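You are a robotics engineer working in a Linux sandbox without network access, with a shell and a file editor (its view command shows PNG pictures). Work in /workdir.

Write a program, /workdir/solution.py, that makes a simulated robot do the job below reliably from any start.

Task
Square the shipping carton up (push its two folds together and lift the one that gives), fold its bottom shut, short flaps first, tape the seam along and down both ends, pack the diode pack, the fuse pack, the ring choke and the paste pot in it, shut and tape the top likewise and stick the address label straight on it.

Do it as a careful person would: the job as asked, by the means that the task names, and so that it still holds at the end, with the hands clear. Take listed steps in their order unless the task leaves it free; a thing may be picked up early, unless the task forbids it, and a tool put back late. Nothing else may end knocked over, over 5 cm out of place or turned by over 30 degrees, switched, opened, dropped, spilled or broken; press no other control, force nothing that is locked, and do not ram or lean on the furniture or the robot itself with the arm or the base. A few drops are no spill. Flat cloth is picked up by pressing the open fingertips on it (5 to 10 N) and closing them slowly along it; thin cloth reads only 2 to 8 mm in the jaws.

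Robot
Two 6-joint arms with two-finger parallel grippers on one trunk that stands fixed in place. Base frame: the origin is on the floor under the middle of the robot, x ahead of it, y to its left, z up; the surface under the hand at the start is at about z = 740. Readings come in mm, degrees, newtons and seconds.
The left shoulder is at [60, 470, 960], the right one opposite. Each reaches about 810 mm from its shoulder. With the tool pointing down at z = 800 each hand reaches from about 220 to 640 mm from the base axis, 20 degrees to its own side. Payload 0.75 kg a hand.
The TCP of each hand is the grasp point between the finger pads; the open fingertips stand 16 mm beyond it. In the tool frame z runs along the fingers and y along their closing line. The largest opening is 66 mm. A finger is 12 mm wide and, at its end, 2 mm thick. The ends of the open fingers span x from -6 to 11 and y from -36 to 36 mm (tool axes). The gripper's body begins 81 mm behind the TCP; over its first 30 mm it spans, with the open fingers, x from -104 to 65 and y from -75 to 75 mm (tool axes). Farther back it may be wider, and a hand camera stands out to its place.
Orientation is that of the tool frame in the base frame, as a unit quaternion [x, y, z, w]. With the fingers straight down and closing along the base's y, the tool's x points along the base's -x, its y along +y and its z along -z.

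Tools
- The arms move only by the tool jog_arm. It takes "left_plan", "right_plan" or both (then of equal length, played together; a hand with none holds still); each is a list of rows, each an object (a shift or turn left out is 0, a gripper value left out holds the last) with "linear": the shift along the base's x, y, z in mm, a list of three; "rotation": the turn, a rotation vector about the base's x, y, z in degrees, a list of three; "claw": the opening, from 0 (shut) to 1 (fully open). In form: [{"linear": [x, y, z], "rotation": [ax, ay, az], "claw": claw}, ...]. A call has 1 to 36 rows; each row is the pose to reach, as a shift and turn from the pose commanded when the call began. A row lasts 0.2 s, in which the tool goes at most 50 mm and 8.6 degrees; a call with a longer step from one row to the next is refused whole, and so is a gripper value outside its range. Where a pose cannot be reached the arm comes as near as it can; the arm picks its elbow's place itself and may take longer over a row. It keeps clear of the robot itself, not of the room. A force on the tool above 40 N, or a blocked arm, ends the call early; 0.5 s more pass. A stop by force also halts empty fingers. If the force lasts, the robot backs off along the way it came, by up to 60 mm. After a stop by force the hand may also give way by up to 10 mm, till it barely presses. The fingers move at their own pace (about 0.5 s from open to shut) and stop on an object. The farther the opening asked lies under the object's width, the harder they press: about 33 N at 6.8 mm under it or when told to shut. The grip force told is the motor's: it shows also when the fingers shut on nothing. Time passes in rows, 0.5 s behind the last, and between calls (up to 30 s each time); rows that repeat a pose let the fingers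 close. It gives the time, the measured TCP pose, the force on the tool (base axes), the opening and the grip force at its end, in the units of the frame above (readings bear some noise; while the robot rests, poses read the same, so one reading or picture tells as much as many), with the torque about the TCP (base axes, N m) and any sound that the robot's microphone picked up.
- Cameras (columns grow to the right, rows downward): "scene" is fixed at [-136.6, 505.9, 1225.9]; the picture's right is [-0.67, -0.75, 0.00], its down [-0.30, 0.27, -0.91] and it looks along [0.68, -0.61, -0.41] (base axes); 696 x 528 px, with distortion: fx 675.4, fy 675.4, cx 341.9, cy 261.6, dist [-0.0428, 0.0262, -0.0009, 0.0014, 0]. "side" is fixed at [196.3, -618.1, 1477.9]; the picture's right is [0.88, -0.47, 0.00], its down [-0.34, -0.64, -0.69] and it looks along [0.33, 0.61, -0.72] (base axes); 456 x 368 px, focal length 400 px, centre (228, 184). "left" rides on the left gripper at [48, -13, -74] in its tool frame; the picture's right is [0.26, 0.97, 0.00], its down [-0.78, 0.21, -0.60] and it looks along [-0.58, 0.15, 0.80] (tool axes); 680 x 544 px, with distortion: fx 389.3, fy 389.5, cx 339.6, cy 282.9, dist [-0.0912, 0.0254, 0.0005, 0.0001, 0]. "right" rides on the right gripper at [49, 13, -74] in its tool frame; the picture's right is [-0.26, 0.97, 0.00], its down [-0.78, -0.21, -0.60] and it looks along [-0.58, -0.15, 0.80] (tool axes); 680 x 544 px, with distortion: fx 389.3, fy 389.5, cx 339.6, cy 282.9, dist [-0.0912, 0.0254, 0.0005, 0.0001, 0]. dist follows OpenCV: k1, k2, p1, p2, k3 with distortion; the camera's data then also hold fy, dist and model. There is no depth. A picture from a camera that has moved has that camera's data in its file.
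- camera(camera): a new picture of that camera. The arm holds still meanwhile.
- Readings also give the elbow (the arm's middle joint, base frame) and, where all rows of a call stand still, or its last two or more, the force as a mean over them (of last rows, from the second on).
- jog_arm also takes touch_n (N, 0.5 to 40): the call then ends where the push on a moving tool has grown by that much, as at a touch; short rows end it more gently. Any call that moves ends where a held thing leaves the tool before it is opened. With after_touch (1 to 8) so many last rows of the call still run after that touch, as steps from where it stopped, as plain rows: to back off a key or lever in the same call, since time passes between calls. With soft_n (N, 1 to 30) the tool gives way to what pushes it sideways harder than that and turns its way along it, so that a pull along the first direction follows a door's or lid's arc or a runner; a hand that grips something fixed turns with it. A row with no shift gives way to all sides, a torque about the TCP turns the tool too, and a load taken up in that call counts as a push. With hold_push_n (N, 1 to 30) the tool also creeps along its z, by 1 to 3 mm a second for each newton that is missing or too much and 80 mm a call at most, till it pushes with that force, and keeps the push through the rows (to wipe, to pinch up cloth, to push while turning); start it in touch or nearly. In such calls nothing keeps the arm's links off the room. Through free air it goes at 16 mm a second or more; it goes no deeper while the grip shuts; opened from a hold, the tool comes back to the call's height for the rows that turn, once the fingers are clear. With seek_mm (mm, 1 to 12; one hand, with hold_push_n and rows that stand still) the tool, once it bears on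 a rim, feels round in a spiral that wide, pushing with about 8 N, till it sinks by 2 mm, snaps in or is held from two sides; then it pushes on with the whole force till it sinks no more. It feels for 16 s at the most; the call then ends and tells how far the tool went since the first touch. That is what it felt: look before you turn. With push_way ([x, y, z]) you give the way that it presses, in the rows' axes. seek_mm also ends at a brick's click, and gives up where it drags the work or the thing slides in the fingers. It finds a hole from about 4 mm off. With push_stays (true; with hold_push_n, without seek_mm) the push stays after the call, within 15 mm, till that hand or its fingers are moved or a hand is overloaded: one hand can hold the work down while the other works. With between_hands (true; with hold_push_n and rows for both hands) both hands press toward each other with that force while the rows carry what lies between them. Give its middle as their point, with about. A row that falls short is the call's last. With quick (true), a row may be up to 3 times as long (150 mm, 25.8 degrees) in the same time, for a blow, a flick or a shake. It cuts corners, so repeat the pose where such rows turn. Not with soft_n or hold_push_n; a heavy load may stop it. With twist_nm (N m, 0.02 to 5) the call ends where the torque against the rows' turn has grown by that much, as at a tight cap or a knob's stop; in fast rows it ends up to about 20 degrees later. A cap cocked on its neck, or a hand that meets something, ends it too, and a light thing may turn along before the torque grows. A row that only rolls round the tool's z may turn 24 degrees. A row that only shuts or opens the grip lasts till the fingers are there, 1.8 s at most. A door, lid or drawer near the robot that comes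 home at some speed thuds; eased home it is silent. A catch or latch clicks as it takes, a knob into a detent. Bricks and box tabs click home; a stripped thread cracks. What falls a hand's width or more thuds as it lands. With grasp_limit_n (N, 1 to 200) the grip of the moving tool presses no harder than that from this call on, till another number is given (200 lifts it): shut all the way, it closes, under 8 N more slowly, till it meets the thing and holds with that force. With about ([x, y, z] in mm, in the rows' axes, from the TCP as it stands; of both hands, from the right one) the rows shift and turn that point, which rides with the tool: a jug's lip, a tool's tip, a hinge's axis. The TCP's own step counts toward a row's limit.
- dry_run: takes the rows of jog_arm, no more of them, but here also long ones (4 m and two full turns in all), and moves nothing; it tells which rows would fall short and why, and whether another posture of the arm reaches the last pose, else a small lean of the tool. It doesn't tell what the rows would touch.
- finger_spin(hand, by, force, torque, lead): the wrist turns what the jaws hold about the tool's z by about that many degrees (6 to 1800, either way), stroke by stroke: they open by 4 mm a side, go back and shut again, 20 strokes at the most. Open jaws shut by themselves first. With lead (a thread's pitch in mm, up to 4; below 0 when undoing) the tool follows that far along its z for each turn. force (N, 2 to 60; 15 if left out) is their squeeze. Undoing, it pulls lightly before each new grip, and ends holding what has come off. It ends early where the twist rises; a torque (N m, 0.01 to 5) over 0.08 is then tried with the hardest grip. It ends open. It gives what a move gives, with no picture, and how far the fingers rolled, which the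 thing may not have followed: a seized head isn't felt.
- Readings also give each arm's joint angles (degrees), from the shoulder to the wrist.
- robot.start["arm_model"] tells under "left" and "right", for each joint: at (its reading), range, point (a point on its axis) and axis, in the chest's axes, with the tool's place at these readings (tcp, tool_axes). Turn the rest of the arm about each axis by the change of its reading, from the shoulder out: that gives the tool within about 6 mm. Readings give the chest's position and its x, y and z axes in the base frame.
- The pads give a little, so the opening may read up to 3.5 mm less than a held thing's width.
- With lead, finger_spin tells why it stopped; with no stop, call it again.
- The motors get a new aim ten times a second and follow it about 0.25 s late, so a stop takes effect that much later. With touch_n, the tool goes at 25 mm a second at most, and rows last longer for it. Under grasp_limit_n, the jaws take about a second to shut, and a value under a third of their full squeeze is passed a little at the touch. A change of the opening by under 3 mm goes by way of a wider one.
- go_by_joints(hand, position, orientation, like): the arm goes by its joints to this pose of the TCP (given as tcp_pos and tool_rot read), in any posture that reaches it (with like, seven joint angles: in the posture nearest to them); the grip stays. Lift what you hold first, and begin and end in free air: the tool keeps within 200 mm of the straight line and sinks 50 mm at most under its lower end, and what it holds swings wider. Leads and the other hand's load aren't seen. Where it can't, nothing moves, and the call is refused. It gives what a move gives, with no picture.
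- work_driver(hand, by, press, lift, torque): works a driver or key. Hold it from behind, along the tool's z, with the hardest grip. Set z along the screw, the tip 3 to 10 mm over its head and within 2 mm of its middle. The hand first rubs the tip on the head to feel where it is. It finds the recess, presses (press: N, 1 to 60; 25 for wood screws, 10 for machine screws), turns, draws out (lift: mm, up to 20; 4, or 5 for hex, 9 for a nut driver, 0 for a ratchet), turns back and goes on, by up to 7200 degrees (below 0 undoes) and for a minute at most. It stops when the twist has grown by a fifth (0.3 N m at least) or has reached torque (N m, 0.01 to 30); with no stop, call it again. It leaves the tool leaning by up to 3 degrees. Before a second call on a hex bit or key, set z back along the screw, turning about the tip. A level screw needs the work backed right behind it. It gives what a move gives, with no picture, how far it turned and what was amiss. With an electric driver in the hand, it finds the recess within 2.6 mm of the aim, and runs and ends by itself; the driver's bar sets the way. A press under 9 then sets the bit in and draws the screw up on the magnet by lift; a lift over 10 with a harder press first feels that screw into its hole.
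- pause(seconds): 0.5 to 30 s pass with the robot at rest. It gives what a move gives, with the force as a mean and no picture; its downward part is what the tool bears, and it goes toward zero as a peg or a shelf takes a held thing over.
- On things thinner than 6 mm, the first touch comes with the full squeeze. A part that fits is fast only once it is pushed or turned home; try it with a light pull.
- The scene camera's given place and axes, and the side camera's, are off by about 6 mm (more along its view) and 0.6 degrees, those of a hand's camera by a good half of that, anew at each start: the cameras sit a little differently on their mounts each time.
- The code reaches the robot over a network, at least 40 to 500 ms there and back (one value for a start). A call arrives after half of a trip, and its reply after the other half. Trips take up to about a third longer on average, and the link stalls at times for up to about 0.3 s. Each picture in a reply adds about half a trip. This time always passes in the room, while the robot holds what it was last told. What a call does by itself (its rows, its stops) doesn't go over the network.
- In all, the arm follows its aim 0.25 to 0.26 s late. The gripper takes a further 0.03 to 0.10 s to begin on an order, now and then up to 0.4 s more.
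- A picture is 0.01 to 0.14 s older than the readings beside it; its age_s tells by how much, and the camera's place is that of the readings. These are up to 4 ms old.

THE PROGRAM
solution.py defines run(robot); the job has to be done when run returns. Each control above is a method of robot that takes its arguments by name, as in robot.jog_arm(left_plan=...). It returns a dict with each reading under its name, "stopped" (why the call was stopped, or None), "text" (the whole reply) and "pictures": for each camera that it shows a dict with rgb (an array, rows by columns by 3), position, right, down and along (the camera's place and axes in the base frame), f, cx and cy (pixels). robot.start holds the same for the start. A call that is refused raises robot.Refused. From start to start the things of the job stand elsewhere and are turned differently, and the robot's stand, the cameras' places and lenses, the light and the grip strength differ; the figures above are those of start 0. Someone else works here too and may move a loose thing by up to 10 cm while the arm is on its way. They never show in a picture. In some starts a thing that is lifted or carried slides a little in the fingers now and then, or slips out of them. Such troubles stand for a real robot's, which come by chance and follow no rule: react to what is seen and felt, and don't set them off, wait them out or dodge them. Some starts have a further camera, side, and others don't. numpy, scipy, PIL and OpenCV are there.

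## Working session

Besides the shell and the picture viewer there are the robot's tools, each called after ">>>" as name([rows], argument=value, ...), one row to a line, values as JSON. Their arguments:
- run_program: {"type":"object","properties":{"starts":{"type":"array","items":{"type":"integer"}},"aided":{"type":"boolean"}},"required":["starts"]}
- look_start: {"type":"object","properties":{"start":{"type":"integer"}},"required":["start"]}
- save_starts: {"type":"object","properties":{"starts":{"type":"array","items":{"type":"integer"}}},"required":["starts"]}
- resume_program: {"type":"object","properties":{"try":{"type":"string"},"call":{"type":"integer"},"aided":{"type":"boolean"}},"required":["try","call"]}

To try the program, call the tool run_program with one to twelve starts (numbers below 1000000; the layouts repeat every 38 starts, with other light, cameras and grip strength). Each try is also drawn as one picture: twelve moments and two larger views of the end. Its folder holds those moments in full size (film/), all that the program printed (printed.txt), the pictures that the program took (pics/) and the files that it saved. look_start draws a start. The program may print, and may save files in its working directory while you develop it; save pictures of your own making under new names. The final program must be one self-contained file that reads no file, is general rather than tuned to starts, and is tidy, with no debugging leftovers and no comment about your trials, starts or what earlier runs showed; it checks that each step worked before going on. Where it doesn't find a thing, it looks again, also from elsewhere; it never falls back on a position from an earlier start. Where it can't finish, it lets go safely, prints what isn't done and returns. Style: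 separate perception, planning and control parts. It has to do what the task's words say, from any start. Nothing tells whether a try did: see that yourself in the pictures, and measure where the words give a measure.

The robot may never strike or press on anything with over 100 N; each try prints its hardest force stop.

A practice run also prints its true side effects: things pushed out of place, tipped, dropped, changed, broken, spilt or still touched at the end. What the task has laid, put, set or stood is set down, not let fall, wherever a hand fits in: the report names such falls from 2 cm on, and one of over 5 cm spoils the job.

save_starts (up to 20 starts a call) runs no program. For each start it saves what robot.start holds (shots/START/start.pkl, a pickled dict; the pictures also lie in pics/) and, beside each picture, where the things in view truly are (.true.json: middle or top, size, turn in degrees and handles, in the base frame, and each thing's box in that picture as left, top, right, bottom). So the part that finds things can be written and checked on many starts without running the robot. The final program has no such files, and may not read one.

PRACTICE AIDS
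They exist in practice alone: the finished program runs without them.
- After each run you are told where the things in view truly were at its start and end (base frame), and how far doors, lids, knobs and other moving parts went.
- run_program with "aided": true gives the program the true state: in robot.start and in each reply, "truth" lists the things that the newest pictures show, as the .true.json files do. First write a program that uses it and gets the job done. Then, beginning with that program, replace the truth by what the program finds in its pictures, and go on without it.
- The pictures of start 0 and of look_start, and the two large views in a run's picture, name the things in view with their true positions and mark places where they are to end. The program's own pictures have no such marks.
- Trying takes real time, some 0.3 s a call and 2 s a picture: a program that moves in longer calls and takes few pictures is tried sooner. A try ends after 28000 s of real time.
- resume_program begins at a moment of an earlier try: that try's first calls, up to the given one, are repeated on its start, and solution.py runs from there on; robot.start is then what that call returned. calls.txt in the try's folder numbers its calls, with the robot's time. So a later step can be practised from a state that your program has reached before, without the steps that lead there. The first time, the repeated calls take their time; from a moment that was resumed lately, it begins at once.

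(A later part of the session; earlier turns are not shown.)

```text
start 5: the program ran to its end; ended at 1969 s after 819 calls; force stops 0; side effects: none; picture: runs/074_start5/film.png
truly, at the start (base frame, mm): shipping carton middle [502.0, -166.0, 742.0], turned -112.0 degrees; diode pack middle [646.0, 193.0, 759.0], turned -86.0 degrees; shipping carton inside top [465.0, -151.0, 813.0], turned -112.0 degrees; fuse pack middle [653.0, 96.0, 760.0], turned -86.0 degrees; ring choke middle [570.0, 191.0, 756.0], turned -86.0 degrees; paste pot middle [577.0, 96.0, 760.0], turned -86.0 degrees; address label middle [392.0, 87.0, 815.0], turned -84.0 degrees; shipping carton front bottom flap middle [426.0, -135.0, 742.0], turned to 0.0 degrees (shut 90.0, open 0.0); shipping carton left bottom flap middle [441.0, -109.0, 748.0], turned to 0.0 degrees (shut 90.0, open 0.0); shipping carton back bottom flap middle [374.0, -265.0, 751.0], turned to 0.0 degrees (shut 90.0, open 0.0); label feeder middle [418.0, 90.0, 777.0], turned -84.0 degrees; shipping carton right bottom flap middle [366.0, -294.0, 744.0], turned to -0.0 degrees (shut 90.0, open 0.0); shipping carton left wall middle [513.0, -138.0, 748.0], turned to 2.0 degrees (shut 90.0, open 0.0); shipping carton back wall middle [449.0, -296.0, 751.0], turned to 178.0 degrees (shut 90.0, open 0.0); shipping carton right wall middle [437.0, -324.0, 744.0], turned to 2.0 degrees (shut 90.0, open 0.0)
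truly, at the end (base frame, mm): shipping carton middle [482.0, -145.0, 787.0], turned 178.0 degrees; diode pack middle [514.0, -48.0, 761.0], turned -92.0 degrees; shipping carton inside top [485.0, -73.0, 748.0], turned 178.0 degrees; fuse pack middle [448.0, -36.0, 762.0], turned -84.0 degrees; ring choke middle [499.0, -112.0, 757.0], turned 163.0 degrees; paste pot middle [443.0, -116.0, 762.0], turned 145.0 degrees; address label middle [480.0, -50.0, 835.0], turned -91.0 degrees; shipping carton front top flap middle [484.0, -109.0, 833.0], turned to 90.1 degrees (shut 90.0, open 0.0); shipping carton right top flap middle [416.0, -69.0, 829.0], turned to 89.8 degrees (shut 90.0, open 0.0); label feeder middle [401.0, 93.0, 777.0], turned -82.0 degrees; shipping carton right wall middle [380.0, -69.0, 787.0], turned to 87.4 degrees (shut 90.0, open 0.0); red tape gun middle [551.0, -534.0, 769.0], turned -8.0 degrees; shipping carton front bottom flap middle [484.0, -109.0, 742.0], turned to 90.0 degrees (shut 90.0, open 0.0); shipping carton back top flap middle [480.0, -37.0, 833.0], turned to 90.1 degrees (shut 90.0, open 0.0); shipping carton left top flap middle [548.0, -77.0, 829.0], turned to 89.8 degrees (shut 90.0, open 0.0); shipping carton right bottom flap middle [416.0, -69.0, 745.0], turned to 89.7 degrees (shut 90.0, open 0.0)
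truly, parts that move: shipping carton front bottom flap turns from 90 (shut) to 0 (open) degrees: 0 at the start, -0.1 to 90.4 on the way, 90 at the end; shipping carton left bottom flap turns from 90 (shut) to 0 (open) degrees: 0 at the start, 0 to 117.8 on the way, 89.7 at the end; shipping carton back bottom flap turns from 90 (shut) to 0 (open) degrees: 0 at the start, 0 to 90.4 on the way, 90 at the end; shipping carton right bottom flap turns from 90 (shut) to 0 (open) degrees: -0 at the start, -0.4 to 126.3 on the way, 89.7 at the end; shipping carton left wall turns from 90 (shut) to 0 (open) degrees: 2 at the start, 2 to 135 on the way, 87.4 at the end; shipping carton back wall turns from 90 (shut) to 0 (open) degrees: 178 at the start, 45 to 178 on the way, 92.6 at the end; shipping carton right wall turns from 90 (shut) to 0 (open) degrees: 2 at the start, 2 to 135 on the way, 87.4 at the end; shipping carton right top flap turns from 90 (shut) to 0 (open) degrees: -0 at the start, -0.1 to 118.2 on the way, 89.8 at the end

start 14: the program ran to its end; ended at 2133 s after 893 calls; force stops 0; side effects: none; picture: runs/074_start14/film.png
truly, at the start (base frame, mm): shipping carton middle [471.0, -92.0, 742.0], turned -98.0 degrees; diode pack middle [602.0, 240.0, 759.0], turned -90.0 degrees; shipping carton inside top [431.0, -87.0, 813.0], turned -98.0 degrees; fuse pack middle [602.0, 143.0, 760.0], turned -90.0 degrees; ring choke middle [526.0, 243.0, 756.0], turned -90.0 degrees; paste pot middle [526.0, 148.0, 760.0], turned -90.0 degrees; address label middle [350.0, 204.0, 815.0], turned -83.0 degrees; label feeder middle [376.0, 207.0, 777.0], turned -83.0 degrees; goods tray middle [564.0, 198.0, 746.0], turned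 -90.0 degrees; shipping carton left bottom flap middle [398.0, -52.0, 748.0], turned to 0.0 degrees (shut 90.0, open 0.0); shipping carton front bottom flap middle [390.0, -82.0, 742.0], turned to 0.0 degrees (shut 90.0, open 0.0); shipping carton back bottom flap middle [371.0, -220.0, 751.0], turned to 0.0 degrees (shut 90.0, open 0.0); shipping carton left wall middle [475.0, -63.0, 748.0], turned to 2.0 degrees (shut 90.0, open 0.0); shipping carton right bottom flap middle [371.0, -251.0, 744.0], turned to -0.0 degrees (shut 90.0, open 0.0); shipping carton back wall middle [452.0, -231.0, 751.0], turned to 178.0 degrees (shut 90.0, open 0.0); shipping carton right wall middle [448.0, -261.0, 744.0], turned to 2.0 degrees (shut 90.0, open 0.0)
truly, at the end (base frame, mm): shipping carton middle [413.0, -174.0, 787.0], turned 155.0 degrees; diode pack middle [471.0, -93.0, 760.0], turned -113.0 degrees; shipping carton inside top [444.0, -109.0, 748.0], turned 155.0 degrees; fuse pack middle [424.0, -57.0, 762.0], turned 63.0 degrees; ring choke middle [439.0, -155.0, 757.0], turned 162.0 degrees; paste pot middle [387.0, -132.0, 762.0], turned -177.0 degrees; address label middle [449.0, -87.0, 835.0], turned -114.0 degrees; label feeder middle [376.0, 207.0, 777.0], turned -83.0 degrees; shipping carton front top flap middle [428.0, -141.0, 833.0], turned to 90.2 degrees (shut 90.0, open 0.0); red tape gun middle [523.0, -420.0, 769.0], turned 20.0 degrees; shipping carton left top flap middle [500.0, -137.0, 829.0], turned to 89.8 degrees (shut 90.0, open 0.0); shipping carton right top flap middle [381.0, -78.0, 829.0], turned to 89.8 degrees (shut 90.0, open 0.0); shipping carton back top flap middle [453.0, -73.0, 833.0], turned to 90.2 degrees (shut 90.0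, open 0.0); shipping carton front bottom flap middle [428.0, -141.0, 742.0], turned to 90.0 degrees (shut 90.0, open 0.0); shipping carton left wall middle [533.0, -151.0, 787.0], turned to 87.2 degrees (shut 90.0, open 0.0); shipping carton right wall middle [349.0, -64.0, 787.0], turned to 87.2 degrees (shut 90.0, open 0.0)
truly, parts that move: shipping carton left bottom flap turns from 90 (shut) to 0 (open) degrees: 0 at the start, 0 to 126.5 on the way, 89.7 at the end; shipping carton front bottom flap turns from 90 (shut) to 0 (open) degrees: 0 at the start, -3 to 90.4 on the way, 90 at the end; shipping carton back bottom flap turns from 90 (shut) to 0 (open) degrees: 0 at the start, -3.8 to 90.7 on the way, 90 at the end; shipping carton left wall turns from 90 (shut) to 0 (open) degrees: 2 at the start, 2 to 135 on the way, 87.2 at the end; shipping carton right bottom flap turns from 90 (shut) to 0 (open) degrees: -0 at the start, -0 to 125.1 on the way, 89.7 at the end; shipping carton back wall turns from 90 (shut) to 0 (open) degrees: 178 at the start, 45 to 178 on the way, 92.8 at the end; shipping carton right wall turns from 90 (shut) to 0 (open) degrees: 2 at the start, 2 to 135 on the way, 87.2 at the end; shipping carton back top flap turns from 90 (shut) to 0 (open) degrees: 0 at the start, -1.2 to 90.4 on the way, 90.2 at the end

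start 7: the program ran to its end; ended at 2499 s after 1118 calls; force stops 0; side effects: none; picture: runs/074_start7/film.png
truly, at the start (base frame, mm): shipping carton middle [467.0, -67.0, 742.0], turned -88.0 degrees; diode pack middle [575.0, 209.0, 759.0], turned 100.0 degrees; shipping carton inside top [427.0, -68.0, 813.0], turned -88.0 degrees; fuse pack middle [558.0, 305.0, 760.0], turned 100.0 degrees; ring choke middle [650.0, 219.0, 756.0], turned 100.0 degrees; paste pot middle [634.0, 313.0, 760.0], turned 100.0 degrees; address label middle [343.0, 219.0, 815.0], turned -92.0 degrees; label feeder middle [369.0, 219.0, 777.0], turned -92.0 degrees; goods tray middle [605.0, 257.0, 746.0], turned 100.0 degrees; shipping carton left bottom flap middle [389.0, -39.0, 748.0], turned to 0.0 degrees (shut 90.0, open 0.0); shipping carton front bottom flap middle [386.0, -70.0, 742.0], turned to 0.0 degrees (shut 90.0, open 0.0); shipping carton back bottom flap middle [391.0, -209.0, 751.0], turned to 0.0 degrees (shut 90.0, open 0.0); shipping carton left wall middle [466.0, -36.0, 748.0], turned to 2.0 degrees (shut 90.0, open 0.0); shipping carton back wall middle [472.0, -206.0, 751.0], turned to 178.0 degrees (shut 90.0, open 0.0); shipping carton left top flap middle [543.0, -34.0, 748.0], turned to 0.0 degrees (shut 90.0, open 0.0); shipping carton front top flap middle [548.0, -64.0, 742.0], turned to 0.0 degrees (shut 90.0, open 0.0)
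truly, at the end (base frame, mm): shipping carton middle [418.0, -199.0, 787.0], turned 154.0 degrees; diode pack middle [486.0, -123.0, 761.0], turned 64.0 degrees; shipping carton inside top [449.0, -134.0, 748.0], turned 154.0 degrees; fuse pack middle [438.0, -90.0, 761.0], turned 67.0 degrees; ring choke middle [444.0, -182.0, 757.0], turned -64.0 degrees; paste pot middle [399.0, -159.0, 762.0], turned -62.0 degrees; address label middle [452.0, -112.0, 835.0], turned -113.0 degrees; label feeder middle [369.0, 218.0, 777.0], turned -92.0 degrees; shipping carton front top flap middle [434.0, -167.0, 833.0], turned to 90.1 degrees (shut 90.0, open 0.0); shipping carton left top flap middle [505.0, -163.0, 829.0], turned to 89.8 degrees (shut 90.0, open 0.0); shipping carton right top flap middle [387.0, -103.0, 829.0], turned to 89.8 degrees (shut 90.0, open 0.0); shipping carton back top flap middle [459.0, -99.0, 833.0], turned to 90.2 degrees (shut 90.0, open 0.0); shipping carton front bottom flap middle [434.0, -167.0, 742.0], turned to 90.0 degrees (shut 90.0, open 0.0); shipping carton right wall middle [355.0, -89.0, 787.0], turned to 87.2 degrees (shut 90.0, open 0.0); shipping carton left wall middle [538.0, -177.0, 787.0], turned to 87.2 degrees (shut 90.0, open 0.0); shipping carton left bottom flap middle [505.0, -163.0, 745.0], turned to 89.7 degrees (shut 90.0, open 0.0)
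truly, parts that move: shipping carton left bottom flap turns from 90 (shut) to 0 (open) degrees: 0 at the start, -2 to 125.3 on the way, 89.7 at the end; shipping carton front bottom flap turns from 90 (shut) to 0 (open) degrees: 0 at the start, -0.6 to 90.4 on the way, 90 at the end; shipping carton back bottom flap turns from 90 (shut) to 0 (open) degrees: 0 at the start, 0 to 90.7 on the way, 90 at the end; shipping carton left wall turns from 90 (shut) to 0 (open) degrees: 2 at the start, 2 to 135 on the way, 87.2 at the end; shipping carton back wall turns from 90 (shut) to 0 (open) degrees: 178 at the start, 45 to 178 on the way, 92.8 at the end; shipping carton left top flap turns from 90 (shut) to 0 (open) degrees: 0 at the start, 0 to 126.8 on the way, 89.8 at the end; shipping carton front top flap turns from 90 (shut) to 0 (open) degrees: 0 at the start, -1.2 to 90.4 on the way, 90.1 at the end; shipping carton back top flap turns from 90 (shut) to 0 (open) degrees: 0 at the start, -1.7 to 90.5 on the way, 90.2 at the end

start 19: the program ran to its end; ended at 1924 s after 831 calls; force stops 0; side effects: none; picture: runs/074_start19/film.png
truly, at the start (base frame, mm): shipping carton middle [492.0, -42.0, 742.0], turned -90.0 degrees; diode pack middle [608.0, 257.0, 759.0], turned -90.0 degrees; shipping carton inside top [453.0, -42.0, 813.0], turned -90.0 degrees; fuse pack middle [608.0, 160.0, 760.0], turned -90.0 degrees; ring choke middle [532.0, 260.0, 756.0], turned -90.0 degrees; paste pot middle [532.0, 165.0, 760.0], turned -90.0 degrees; address label middle [354.0, 152.0, 815.0], turned -82.0 degrees; shipping carton front bottom flap middle [411.0, -41.0, 742.0], turned to 0.0 degrees (shut 90.0, open 0.0); shipping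 carton left bottom flap middle [415.0, -11.0, 748.0], turned to 0.0 degrees (shut 90.0, open 0.0); shipping carton back bottom flap middle [410.0, -181.0, 751.0], turned to 0.0 degrees (shut 90.0, open 0.0); shipping carton right bottom flap middle [414.0, -211.0, 744.0], turned to -0.0 degrees (shut 90.0, open 0.0); label feeder middle [379.0, 155.0, 777.0], turned -82.0 degrees; shipping carton left wall middle [492.0, -12.0, 748.0], turned to 2.0 degrees (shut 90.0, open 0.0); shipping carton back wall middle [492.0, -182.0, 751.0], turned to 178.0 degrees (shut 90.0, open 0.0); shipping carton right wall middle [491.0, -212.0, 744.0], turned to 2.0 degrees (shut 90.0, open 0.0); shipping carton left top flap middle [570.0, -12.0, 748.0], turned to 0.0 degrees (shut 90.0, open 0.0)
truly, at the end (base frame, mm): shipping carton middle [399.0, -200.0, 787.0], turned 154.0 degrees; diode pack middle [457.0, -124.0, 760.0], turned 56.0 degrees; shipping carton inside top [430.0, -136.0, 748.0], turned 154.0 degrees; fuse pack middle [409.0, -90.0, 762.0], turned 59.0 degrees; ring choke middle [429.0, -181.0, 757.0], turned 164.0 degrees; paste pot middle [375.0, -157.0, 762.0], turned 140.0 degrees; address label middle [439.0, -114.0, 835.0], turned -115.0 degrees; shipping carton front top flap middle [414.0, -168.0, 833.0], turned to 90.2 degrees (shut 90.0, open 0.0); red tape gun middle [487.0, -405.0, 769.0], turned 23.0 degrees; shipping carton left top flap middle [486.0, -165.0, 829.0], turned to 89.9 degrees (shut 90.0, open 0.0); label feeder middle [372.0, 158.0, 777.0], turned -81.0 degrees; shipping carton right top flap middle [369.0, -104.0, 829.0], turned to 89.9 degrees (shut 90.0, open 0.0); shipping carton back top flap middle [441.0, -101.0, 833.0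], turned to 90.2 degrees (shut 90.0, open 0.0); shipping carton front bottom flap middle [414.0, -168.0, 742.0], turned to 90.0 degrees (shut 90.0, open 0.0); shipping carton left wall middle [519.0, -179.0, 787.0], turned to 87.3 degrees (shut 90.0, open 0.0); shipping carton right wall middle [336.0, -90.0, 787.0], turned to 87.3 degrees (shut 90.0, open 0.0)
truly, parts that move: shipping carton front bottom flap turns from 90 (shut) to 0 (open) degrees: 0 at the start, -1.6 to 90.4 on the way, 90 at the end; shipping carton left bottom flap turns from 90 (shut) to 0 (open) degrees: 0 at the start, 0 to 118.3 on the way, 89.7 at the end; shipping carton back bottom flap turns from 90 (shut) to 0 (open) degrees: 0 at the start, -1.7 to 90.5 on the way, 90 at the end; shipping carton right bottom flap turns from 90 (shut) to 0 (open) degrees: -0 at the start, -0 to 125.7 on the way, 89.7 at the end; shipping carton left wall turns from 90 (shut) to 0 (open) degrees: 2 at the start, 2 to 135 on the way, 87.3 at the end; shipping carton back wall turns from 90 (shut) to 0 (open) degrees: 178 at the start, 45 to 178 on the way, 92.7 at the end; shipping carton right wall turns from 90 (shut) to 0 (open) degrees: 2 at the start, 2 to 135 on the way, 87.3 at the end; shipping carton left top flap turns from 90 (shut) to 0 (open) degrees: 0 at the start, 0 to 131.6 on the way, 89.9 at the end

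start 20: the program ran to its end; ended at 2260 s after 906 calls; force stops 0; side effects: none; picture: runs/074_start20/film.png
truly, at the start (base frame, mm): shipping carton middle [455.0, -115.0, 742.0], turned -90.0 degrees; diode pack middle [646.0, 143.0, 759.0], turned 161.0 degrees; shipping carton inside top [415.0, -115.0, 813.0], turned -90.0 degrees; fuse pack middle [555.0, 175.0, 760.0], turned 161.0 degrees; ring choke middle [674.0, 214.0, 756.0], turned 161.0 degrees; paste pot middle [584.0, 245.0, 760.0], turned 161.0 degrees; address label middle [364.0, 150.0, 815.0], turned -90.0 degrees; shipping carton left bottom flap middle [378.0, -85.0, 748.0], turned to 0.0 degrees (shut 90.0, open 0.0); shipping carton front bottom flap middle [374.0, -115.0, 742.0], turned to 0.0 degrees (shut 90.0, open 0.0); shipping carton back bottom flap middle [374.0, -255.0, 751.0], turned to 0.0 degrees (shut 90.0, open 0.0); shipping carton left wall middle [455.0, -85.0, 748.0], turned to 2.0 degrees (shut 90.0, open 0.0); shipping carton right bottom flap middle [377.0, -285.0, 744.0], turned to -0.0 degrees (shut 90.0, open 0.0); shipping carton back wall middle [455.0, -255.0, 751.0], turned to 178.0 degrees (shut 90.0, open 0.0); shipping carton right wall middle [455.0, -285.0, 744.0], turned to 2.0 degrees (shut 90.0, open 0.0); shipping carton left top flap middle [532.0, -85.0, 748.0], turned to 0.0 degrees (shut 90.0, open 0.0); shipping carton front top flap middle [536.0, -115.0, 742.0], turned to 0.0 degrees (shut 90.0, open 0.0)
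truly, at the end (base frame, mm): shipping carton middle [405.0, -202.0, 787.0], turned 156.0 degrees; diode pack middle [491.0, -141.0, 761.0], turned -151.0 degrees; shipping carton inside top [435.0, -137.0, 748.0], turned 156.0 degrees; fuse pack middle [408.0, -90.0, 762.0], turned 69.0 degrees; ring choke middle [433.0, -182.0, 757.0], turned -14.0 degrees; paste pot middle [379.0, -160.0, 762.0], turned 5.0 degrees; address label middle [440.0, -116.0, 835.0], turned -113.0 degrees; shipping carton front top flap middle [420.0, -170.0, 833.0], turned to 90.2 degrees (shut 90.0, open 0.0); shipping carton left top flap middle [492.0, -164.0, 829.0], turned to 89.9 degrees (shut 90.0, open 0.0); label feeder middle [382.0, 152.0, 777.0], turned -89.0 degrees; shipping carton right top flap middle [373.0, -107.0, 829.0], turned to 89.9 degrees (shut 90.0, open 0.0); red tape gun middle [506.0, -483.0, 769.0], turned 0.0 degrees; shipping carton back top flap middle [444.0, -101.0, 833.0], turned to 90.2 degrees (shut 90.0, open 0.0); shipping carton front bottom flap middle [420.0, -170.0, 742.0], turned to 90.0 degrees (shut 90.0, open 0.0); shipping carton left wall middle [525.0, -178.0, 787.0], turned to 87.3 degrees (shut 90.0, open 0.0); shipping carton right wall middle [340.0, -93.0, 787.0], turned to 87.3 degrees (shut 90.0, open 0.0)
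truly, parts that move: shipping carton left bottom flap turns from 90 (shut) to 0 (open) degrees: 0 at the start, -1.3 to 118.7 on the way, 89.7 at the end; shipping carton front bottom flap turns from 90 (shut) to 0 (open) degrees: 0 at the start, -6.9 to 90.4 on the way, 90 at the end; shipping carton back bottom flap turns from 90 (shut) to 0 (open) degrees: 0 at the start, -15.7 to 90.9 on the way, 90 at the end; shipping carton left wall turns from 90 (shut) to 0 (open) degrees: 2 at the start, 2 to 108 on the way, 87.3 at the end; shipping carton right bottom flap turns from 90 (shut) to 0 (open) degrees: -0 at the start, -0 to 126.1 on the way, 89.7 at the end; shipping carton back wall turns from 90 (shut) to 0 (open) degrees: 178 at the start, 45 to 178 on the way, 92.7 at the end; shipping carton right wall turns from 90 (shut) to 0 (open) degrees: 2 at the start, 2 to 135 on the way, 87.3 at the end; shipping carton left top flap turns from 90 (shut) to 0 (open) degrees: 0 at the start, 0 to 126.5 on the way, 89.9 at the end

start 21: the program ran to its end; ended at 1720 s after 736 calls; force stops 0; side effects: none; picture: runs/074_start21/film.png
truly, at the start (base frame, mm): shipping carton middle [458.0, -82.0, 742.0], turned -81.0 degrees; diode pack middle [631.0, 118.0, 759.0], turned 180.0 degrees; shipping carton inside top [419.0, -88.0, 813.0], turned -81.0 degrees; fuse pack middle [534.0, 118.0, 760.0], turned 180.0 degrees; ring choke middle [635.0, 194.0, 756.0], turned 180.0 degrees; paste pot middle [539.0, 194.0, 760.0], turned 180.0 degrees; address label middle [358.0, 189.0, 815.0], turned -76.0 degrees; label feeder middle [383.0, 195.0, 777.0], turned -76.0 degrees; shipping carton left bottom flap middle [377.0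, -64.0, 748.0], turned to 0.0 degrees (shut 90.0, open 0.0); shipping carton front bottom flap middle [377.0, -94.0, 742.0], turned to 0.0 degrees (shut 90.0, open 0.0); shipping carton left wall middle [453.0, -52.0, 748.0], turned to 2.0 degrees (shut 90.0, open 0.0); shipping carton back bottom flap middle [399.0, -233.0, 751.0], turned to 0.0 degrees (shut 90.0, open 0.0); goods tray middle [589.0, 156.0, 746.0], turned 180.0 degrees; shipping carton right bottom flap middle [407.0, -262.0, 744.0], turned to -0.0 degrees (shut 90.0, open 0.0); shipping carton back wall middle [479.0, -220.0, 751.0], turned to 178.0 degrees (shut 90.0, open 0.0); shipping carton left top flap middle [530.0, -40.0, 748.0], turned to 0.0 degrees (shut 90.0, open 0.0)
truly, at the end (base frame, mm): shipping carton middle [403.0, -197.0, 787.0], turned 157.0 degrees; diode pack middle [461.0, -114.0, 760.0], turned -118.0 degrees; shipping carton inside top [430.0, -131.0, 748.0], turned 157.0 degrees; fuse pack middle [416.0, -87.0, 761.0], turned 70.0 degrees; ring choke middle [428.0, -178.0, 757.0], turned 24.0 degrees; paste pot middle [375.0, -157.0, 762.0], turned 43.0 degrees; address label middle [433.0, -110.0, 835.0], turned -112.0 degrees; shipping carton front top flap middle [416.0, -164.0, 833.0], turned to 90.1 degrees (shut 90.0, open 0.0); label feeder middle [383.0, 195.0, 777.0], turned -76.0 degrees; shipping carton left top flap middle [488.0, -157.0, 829.0], turned to 89.8 degrees (shut 90.0, open 0.0); shipping carton right top flap middle [367.0, -103.0, 829.0], turned to 89.8 degrees (shut 90.0, open 0.0); red tape gun middle [478.0, -511.0, 769.0], turned -17.0 degrees; shipping carton back top flap middle [438.0, -95.0, 833.0], turned to 90.2 degrees (shut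 90.0, open 0.0); shipping carton front bottom flap middle [416.0, -164.0, 742.0], turned to 90.0 degrees (shut 90.0, open 0.0); shipping carton left wall middle [521.0, -169.0, 787.0], turned to 87.3 degrees (shut 90.0, open 0.0); shipping carton right wall middle [333.0, -90.0, 787.0], turned to 87.3 degrees (shut 90.0, open 0.0)
truly, parts that move: shipping carton left bottom flap turns from 90 (shut) to 0 (open) degrees: 0 at the start, 0 to 125.5 on the way, 89.7 at the end; shipping carton front bottom flap turns from 90 (shut) to 0 (open) degrees: 0 at the start, -1.1 to 90.4 on the way, 90 at the end; shipping carton left wall turns from 90 (shut) to 0 (open) degrees: 2 at the start, 2 to 92.1 on the way, 87.3 at the end; shipping carton back bottom flap turns from 90 (shut) to 0 (open) degrees: 0 at the start, -0.2 to 90.5 on the way, 90 at the end; shipping carton right bottom flap turns from 90 (shut) to 0 (open) degrees: -0 at the start, -0 to 126 on the way, 89.7 at the end; shipping carton back wall turns from 90 (shut) to 0 (open) degrees: 178 at the start, 45 to 178 on the way, 92.7 at the end; shipping carton left top flap turns from 90 (shut) to 0 (open) degrees: 0 at the start, -0.1 to 126.3 on the way, 89.8 at the end; shipping carton right wall turns from 90 (shut) to 0 (open) degrees: 2 at the start, 2 to 135 on the way, 87.3 at the end

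start 25: the program ran to its end; ended at 377 s after 142 calls; force stops 0; side effects: none; picture: runs/074_start25/film.png
truly, at the start (base frame, mm): shipping carton middle [455.0, -60.0, 742.0], turned -87.0 degrees; diode pack middle [538.0, 130.0, 759.0], turned 94.0 degrees; shipping carton inside top [415.0, -62.0, 813.0], turned -87.0 degrees; fuse pack middle [532.0, 227.0, 760.0], turned 94.0 degrees; ring choke middle [614.0, 132.0, 756.0], turned 94.0 degrees; paste pot middle [608.0, 227.0, 760.0], turned 94.0 degrees; address label middle [348.0, 150.0, 815.0], turned -93.0 degrees; shipping carton back bottom flap middle [381.0, -204.0, 751.0], turned to 0.0 degrees (shut 90.0, open 0.0); shipping carton back wall middle [462.0, -200.0, 751.0], turned to 178.0 degrees (shut 90.0, open 0.0); shipping carton front bottom flap middle [373.0, -64.0, 742.0], turned to 0.0 degrees (shut 90.0, open 0.0); shipping carton left bottom flap middle [376.0, -34.0, 748.0], turned to 0.0 degrees (shut 90.0, open 0.0); shipping carton right bottom flap middle [386.0, -234.0, 744.0], turned to -0.0 degrees (shut 90.0, open 0.0); label feeder middle [374.0, 149.0, 777.0], turned -93.0 degrees; shipping carton left wall middle [453.0, -30.0, 748.0], turned to 2.0 degrees (shut 90.0, open 0.0); shipping carton back top flap middle [543.0, -196.0, 751.0], turned to 0.0 degrees (shut 90.0, open 0.0); shipping carton front top flap middle [536.0, -56.0, 742.0], turned to 0.0 degrees (shut 90.0, open 0.0)
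truly, at the end (base frame, mm): shipping carton middle [455.0, -60.0, 742.0], turned -87.0 degrees; diode pack middle [538.0, 130.0, 759.0], turned 94.0 degrees; shipping carton inside top [415.0, -62.0, 813.0], turned -87.0 degrees; fuse pack middle [532.0, 227.0, 760.0], turned 94.0 degrees; ring choke middle [614.0, 132.0, 756.0], turned 94.0 degrees; paste pot middle [608.0, 227.0, 760.0], turned 94.0 degrees; address label middle [348.0, 150.0, 815.0], turned -93.0 degrees; shipping carton right bottom flap middle [386.0, -234.0, 744.0], turned to -0.0 degrees (shut 90.0, open 0.0); shipping carton back bottom flap middle [381.0, -204.0, 751.0], turned to 0.0 degrees (shut 90.0, open 0.0); red tape gun middle [485.0, -478.0, 769.0], turned -5.0 degrees; shipping carton right wall middle [463.0, -230.0, 744.0], turned to 2.0 degrees (shut 90.0, open 0.0); label feeder middle [374.0, 149.0, 777.0], turned -93.0 degrees; shipping carton back wall middle [462.0, -200.0, 751.0], turned to 178.0 degrees (shut 90.0, open 0.0); shipping carton right top flap middle [541.0, -226.0, 744.0], turned to -0.0 degrees (shut 90.0, open 0.0); shipping carton back top flap middle [543.0, -196.0, 751.0], turned to 0.0 degrees (shut 90.0, open 0.0); shipping carton front bottom flap middle [373.0, -64.0, 742.0], turned to 0.0 degrees (shut 90.0, open 0.0)
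truly, parts that move: shipping carton back bottom flap turns from 90 (shut) to 0 (open) degrees: 0 at the start, 0 to 0 on the way, 0 at the end; shipping carton back wall turns from 90 (shut) to 0 (open) degrees: 178 at the start, 178 to 178 on the way, 178 at the end; shipping carton front bottom flap turns from 90 (shut) to 0 (open) degrees: 0 at the start, 0 to 0 on the way, 0 at the end; shipping carton left bottom flap turns from 90 (shut) to 0 (open) degrees: 0 at the start, 0 to 0 on the way, 0 at the end; shipping carton right bottom flap turns from 90 (shut) to 0 (open) degrees: -0 at the start, -0 to -0 on the way, -0 at the end; shipping carton left wall turns from 90 (shut) to 0 (open) degrees: 2 at the start, 2 to 2 on the way, 2 at the end; shipping carton back top flap turns from 90 (shut) to 0 (open) degrees: 0 at the start, 0 to 0 on the way, 0 at the end; shipping carton front top flap turns from 90 (shut) to 0 (open) degrees: 0 at the start, 0 to 0 on the way, 0 at the end

start 26: the program ran to its end; ended at 2618 s after 1120 calls; force stops 0; side effects: none; picture: runs/074_start26/film.png
truly, at the start (base frame, mm): shipping carton middle [451.0, -78.0, 742.0], turned -68.0 degrees; diode pack middle [622.0, 212.0, 759.0], turned 178.0 degrees; shipping carton inside top [414.0, -93.0, 813.0], turned -68.0 degrees; fuse pack middle [525.0, 215.0, 760.0], turned 178.0 degrees; ring choke middle [627.0, 288.0, 756.0], turned 178.0 degrees; paste pot middle [532.0, 290.0, 760.0], turned 178.0 degrees; address label middle [363.0, 241.0, 815.0], turned -102.0 degrees; label feeder middle [388.0, 236.0, 777.0], turned -102.0 degrees; shipping carton left bottom flap middle [368.0, -79.0, 748.0], turned to 0.0 degrees (shut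 90.0, open 0.0); shipping carton front bottom flap middle [376.0, -108.0, 742.0], turned to 0.0 degrees (shut 90.0, open 0.0); shipping carton left wall middle [440.0, -50.0, 748.0], turned to 2.0 degrees (shut 90.0, open 0.0); goods tray middle [581.0, 251.0, 746.0], turned 178.0 degrees; shipping carton left top flap middle [512.0, -21.0, 748.0], turned to 0.0 degrees (shut 90.0, open 0.0); shipping carton back bottom flap middle [428.0, -238.0, 751.0], turned to 0.0 degrees (shut 90.0, open 0.0); shipping carton front top flap middle [527.0, -48.0, 742.0], turned to 0.0 degrees (shut 90.0, open 0.0); shipping carton back wall middle [503.0, -208.0, 751.0], turned to 178.0 degrees (shut 90.0, open 0.0)
truly, at the end (base frame, mm): shipping carton middle [434.0, -230.0, 787.0], turned 159.0 degrees; diode pack middle [486.0, -145.0, 760.0], turned 71.0 degrees; shipping carton inside top [461.0, -163.0, 748.0], turned 159.0 degrees; fuse pack middle [438.0, -117.0, 762.0], turned 68.0 degrees; ring choke middle [461.0, -205.0, 757.0], turned -9.0 degrees; paste pot middle [408.0, -192.0, 762.0], turned 85.0 degrees; address label middle [363.0, 241.0, 815.0], turned -102.0 degrees; shipping carton front top flap middle [445.0, -203.0, 855.0], turned to 53.0 degrees (shut 90.0, open 0.0); label feeder middle [388.0, 236.0, 777.0], turned -102.0 degrees; shipping carton right top flap middle [397.0, -136.0, 830.0], turned to 88.3 degrees (shut 90.0, open 0.0); shipping carton left top flap middle [519.0, -187.0, 830.0], turned to 88.6 degrees (shut 90.0, open 0.0); shipping carton back top flap middle [473.0, -116.0, 860.0], turned to 41.9 degrees (shut 90.0, open 0.0); shipping carton right wall middle [363.0, -124.0, 787.0], turned to 87.5 degrees (shut 90.0, open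 0.0); shipping carton front bottom flap middle [447.0, -196.0, 742.0], turned to 90.0 degrees (shut 90.0, open 0.0); shipping carton left wall middle [553.0, -199.0, 787.0], turned to 87.5 degrees (shut 90.0, open 0.0); shipping carton left bottom flap middle [519.0, -187.0, 745.0], turned to 89.7 degrees (shut 90.0, open 0.0)
truly, parts that move: shipping carton left bottom flap turns from 90 (shut) to 0 (open) degrees: 0 at the start, 0 to 125.8 on the way, 89.7 at the end; shipping carton front bottom flap turns from 90 (shut) to 0 (open) degrees: 0 at the start, -1.7 to 90.4 on the way, 90 at the end; shipping carton left wall turns from 90 (shut) to 0 (open) degrees: 2 at the start, 2 to 92.1 on the way, 87.5 at the end; shipping carton left top flap turns from 90 (shut) to 0 (open) degrees: 0 at the start, 0 to 126.4 on the way, 88.6 at the end; shipping carton back bottom flap turns from 90 (shut) to 0 (open) degrees: 0 at the start, -1.1 to 90.6 on the way, 90 at the end; shipping carton front top flap turns from 90 (shut) to 0 (open) degrees: 0 at the start, -1.5 to 90.3 on the way, 53 at the end; shipping carton back wall turns from 90 (shut) to 0 (open) degrees: 178 at the start, 45 to 178 on the way, 92.5 at the end; shipping carton right bottom flap turns from 90 (shut) to 0 (open) degrees: -0 at the start, -0 to 125.5 on the way, 89.7 at the end

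start 28: the program ran to its end; ended at 2633 s after 1122 calls; force stops 1, the hardest at 40 N; side effects: none; picture: runs/074_start28/film.png
truly, at the start (base frame, mm): shipping carton middle [430.0, -131.0, 742.0], turned -82.0 degrees; diode pack middle [564.0, 170.0, 759.0], turned 82.0 degrees; shipping carton inside top [391.0, -136.0, 813.0], turned -82.0 degrees; fuse pack middle [577.0, 266.0, 760.0], turned 82.0 degrees; ring choke middle [639.0, 157.0, 756.0], turned 82.0 degrees; paste pot middle [652.0, 251.0, 760.0], turned 82.0 degrees; address label middle [373.0, 101.0, 815.0], turned -96.0 degrees; shipping carton left bottom flap middle [349.0, -111.0, 748.0], turned to 0.0 degrees (shut 90.0, open 0.0); shipping carton front bottom flap middle [350.0, -142.0, 742.0], turned to 0.0 degrees (shut 90.0, open 0.0); shipping carton left wall middle [426.0, -101.0, 748.0], turned to 2.0 degrees (shut 90.0, open 0.0); shipping carton back bottom flap middle [368.0, -280.0, 751.0], turned to 0.0 degrees (shut 90.0, open 0.0); shipping carton left top flap middle [503.0, -91.0, 748.0], turned to 0.0 degrees (shut 90.0, open 0.0); shipping carton back wall middle [449.0, -269.0, 751.0], turned to 178.0 degrees (shut 90.0, open 0.0); shipping carton right bottom flap middle [376.0, -310.0, 744.0], turned to -0.0 degrees (shut 90.0, open 0.0); shipping carton front top flap middle [511.0, -120.0, 742.0], turned to 0.0 degrees (shut 90.0, open 0.0); label feeder middle [399.0, 98.0, 777.0], turned -96.0 degrees
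truly, at the end (base frame, mm): shipping carton middle [401.0, -204.0, 787.0], turned 158.0 degrees; diode pack middle [454.0, -120.0, 760.0], turned -110.0 degrees; shipping carton inside top [428.0, -138.0, 748.0], turned 158.0 degrees; fuse pack middle [401.0, -96.0, 762.0], turned -115.0 degrees; ring choke middle [427.0, -186.0, 757.0], turned -97.0 degrees; paste pot middle [375.0, -163.0, 762.0], turned -78.0 degrees; address label middle [431.0, -113.0, 835.0], turned -111.0 degrees; shipping carton front top flap middle [414.0, -171.0, 833.0], turned to 90.2 degrees (shut 90.0, open 0.0); red tape gun middle [444.0, -517.0, 769.0], turned -7.0 degrees; shipping carton left top flap middle [486.0, -163.0, 829.0], turned to 89.9 degrees (shut 90.0, open 0.0); shipping carton right top flap middle [364.0, -110.0, 829.0], turned to 89.9 degrees (shut 90.0, open 0.0); shipping carton back top flap middle [436.0, -102.0, 833.0], turned to 90.2 degrees (shut 90.0, open 0.0); shipping carton front bottom flap middle [414.0, -171.0, 742.0], turned to 90.0 degrees (shut 90.0, open 0.0); shipping carton right wall middle [331.0, -98.0, 787.0], turned to 87.4 degrees (shut 90.0, open 0.0); shipping carton left wall middle [519.0, -175.0, 787.0], turned to 87.4 degrees (shut 90.0, open 0.0); label feeder middle [396.0, 106.0, 777.0], turned -100.0 degrees
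truly, parts that move: shipping carton left bottom flap turns from 90 (shut) to 0 (open) degrees: 0 at the start, 0 to 125.4 on the way, 89.7 at the end; shipping carton front bottom flap turns from 90 (shut) to 0 (open) degrees: 0 at the start, -4.6 to 90.4 on the way, 90 at the end; shipping carton left wall turns from 90 (shut) to 0 (open) degrees: 2 at the start, 2 to 135 on the way, 87.4 at the end; shipping carton back bottom flap turns from 90 (shut) to 0 (open) degrees: 0 at the start, -5.3 to 90.5 on the way, 90 at the end; shipping carton left top flap turns from 90 (shut) to 0 (open) degrees: 0 at the start, 0 to 126.9 on the way, 89.9 at the end; shipping carton back wall turns from 90 (shut) to 0 (open) degrees: 178 at the start, 45 to 178 on the way, 92.6 at the end; shipping carton right bottom flap turns from 90 (shut) to 0 (open) degrees: -0 at the start, -0 to 125.8 on the way, 89.7 at the end; shipping carton front top flap turns from 90 (shut) to 0 (open) degrees: 0 at the start, -1.5 to 90.4 on the way, 90.2 at the end
```

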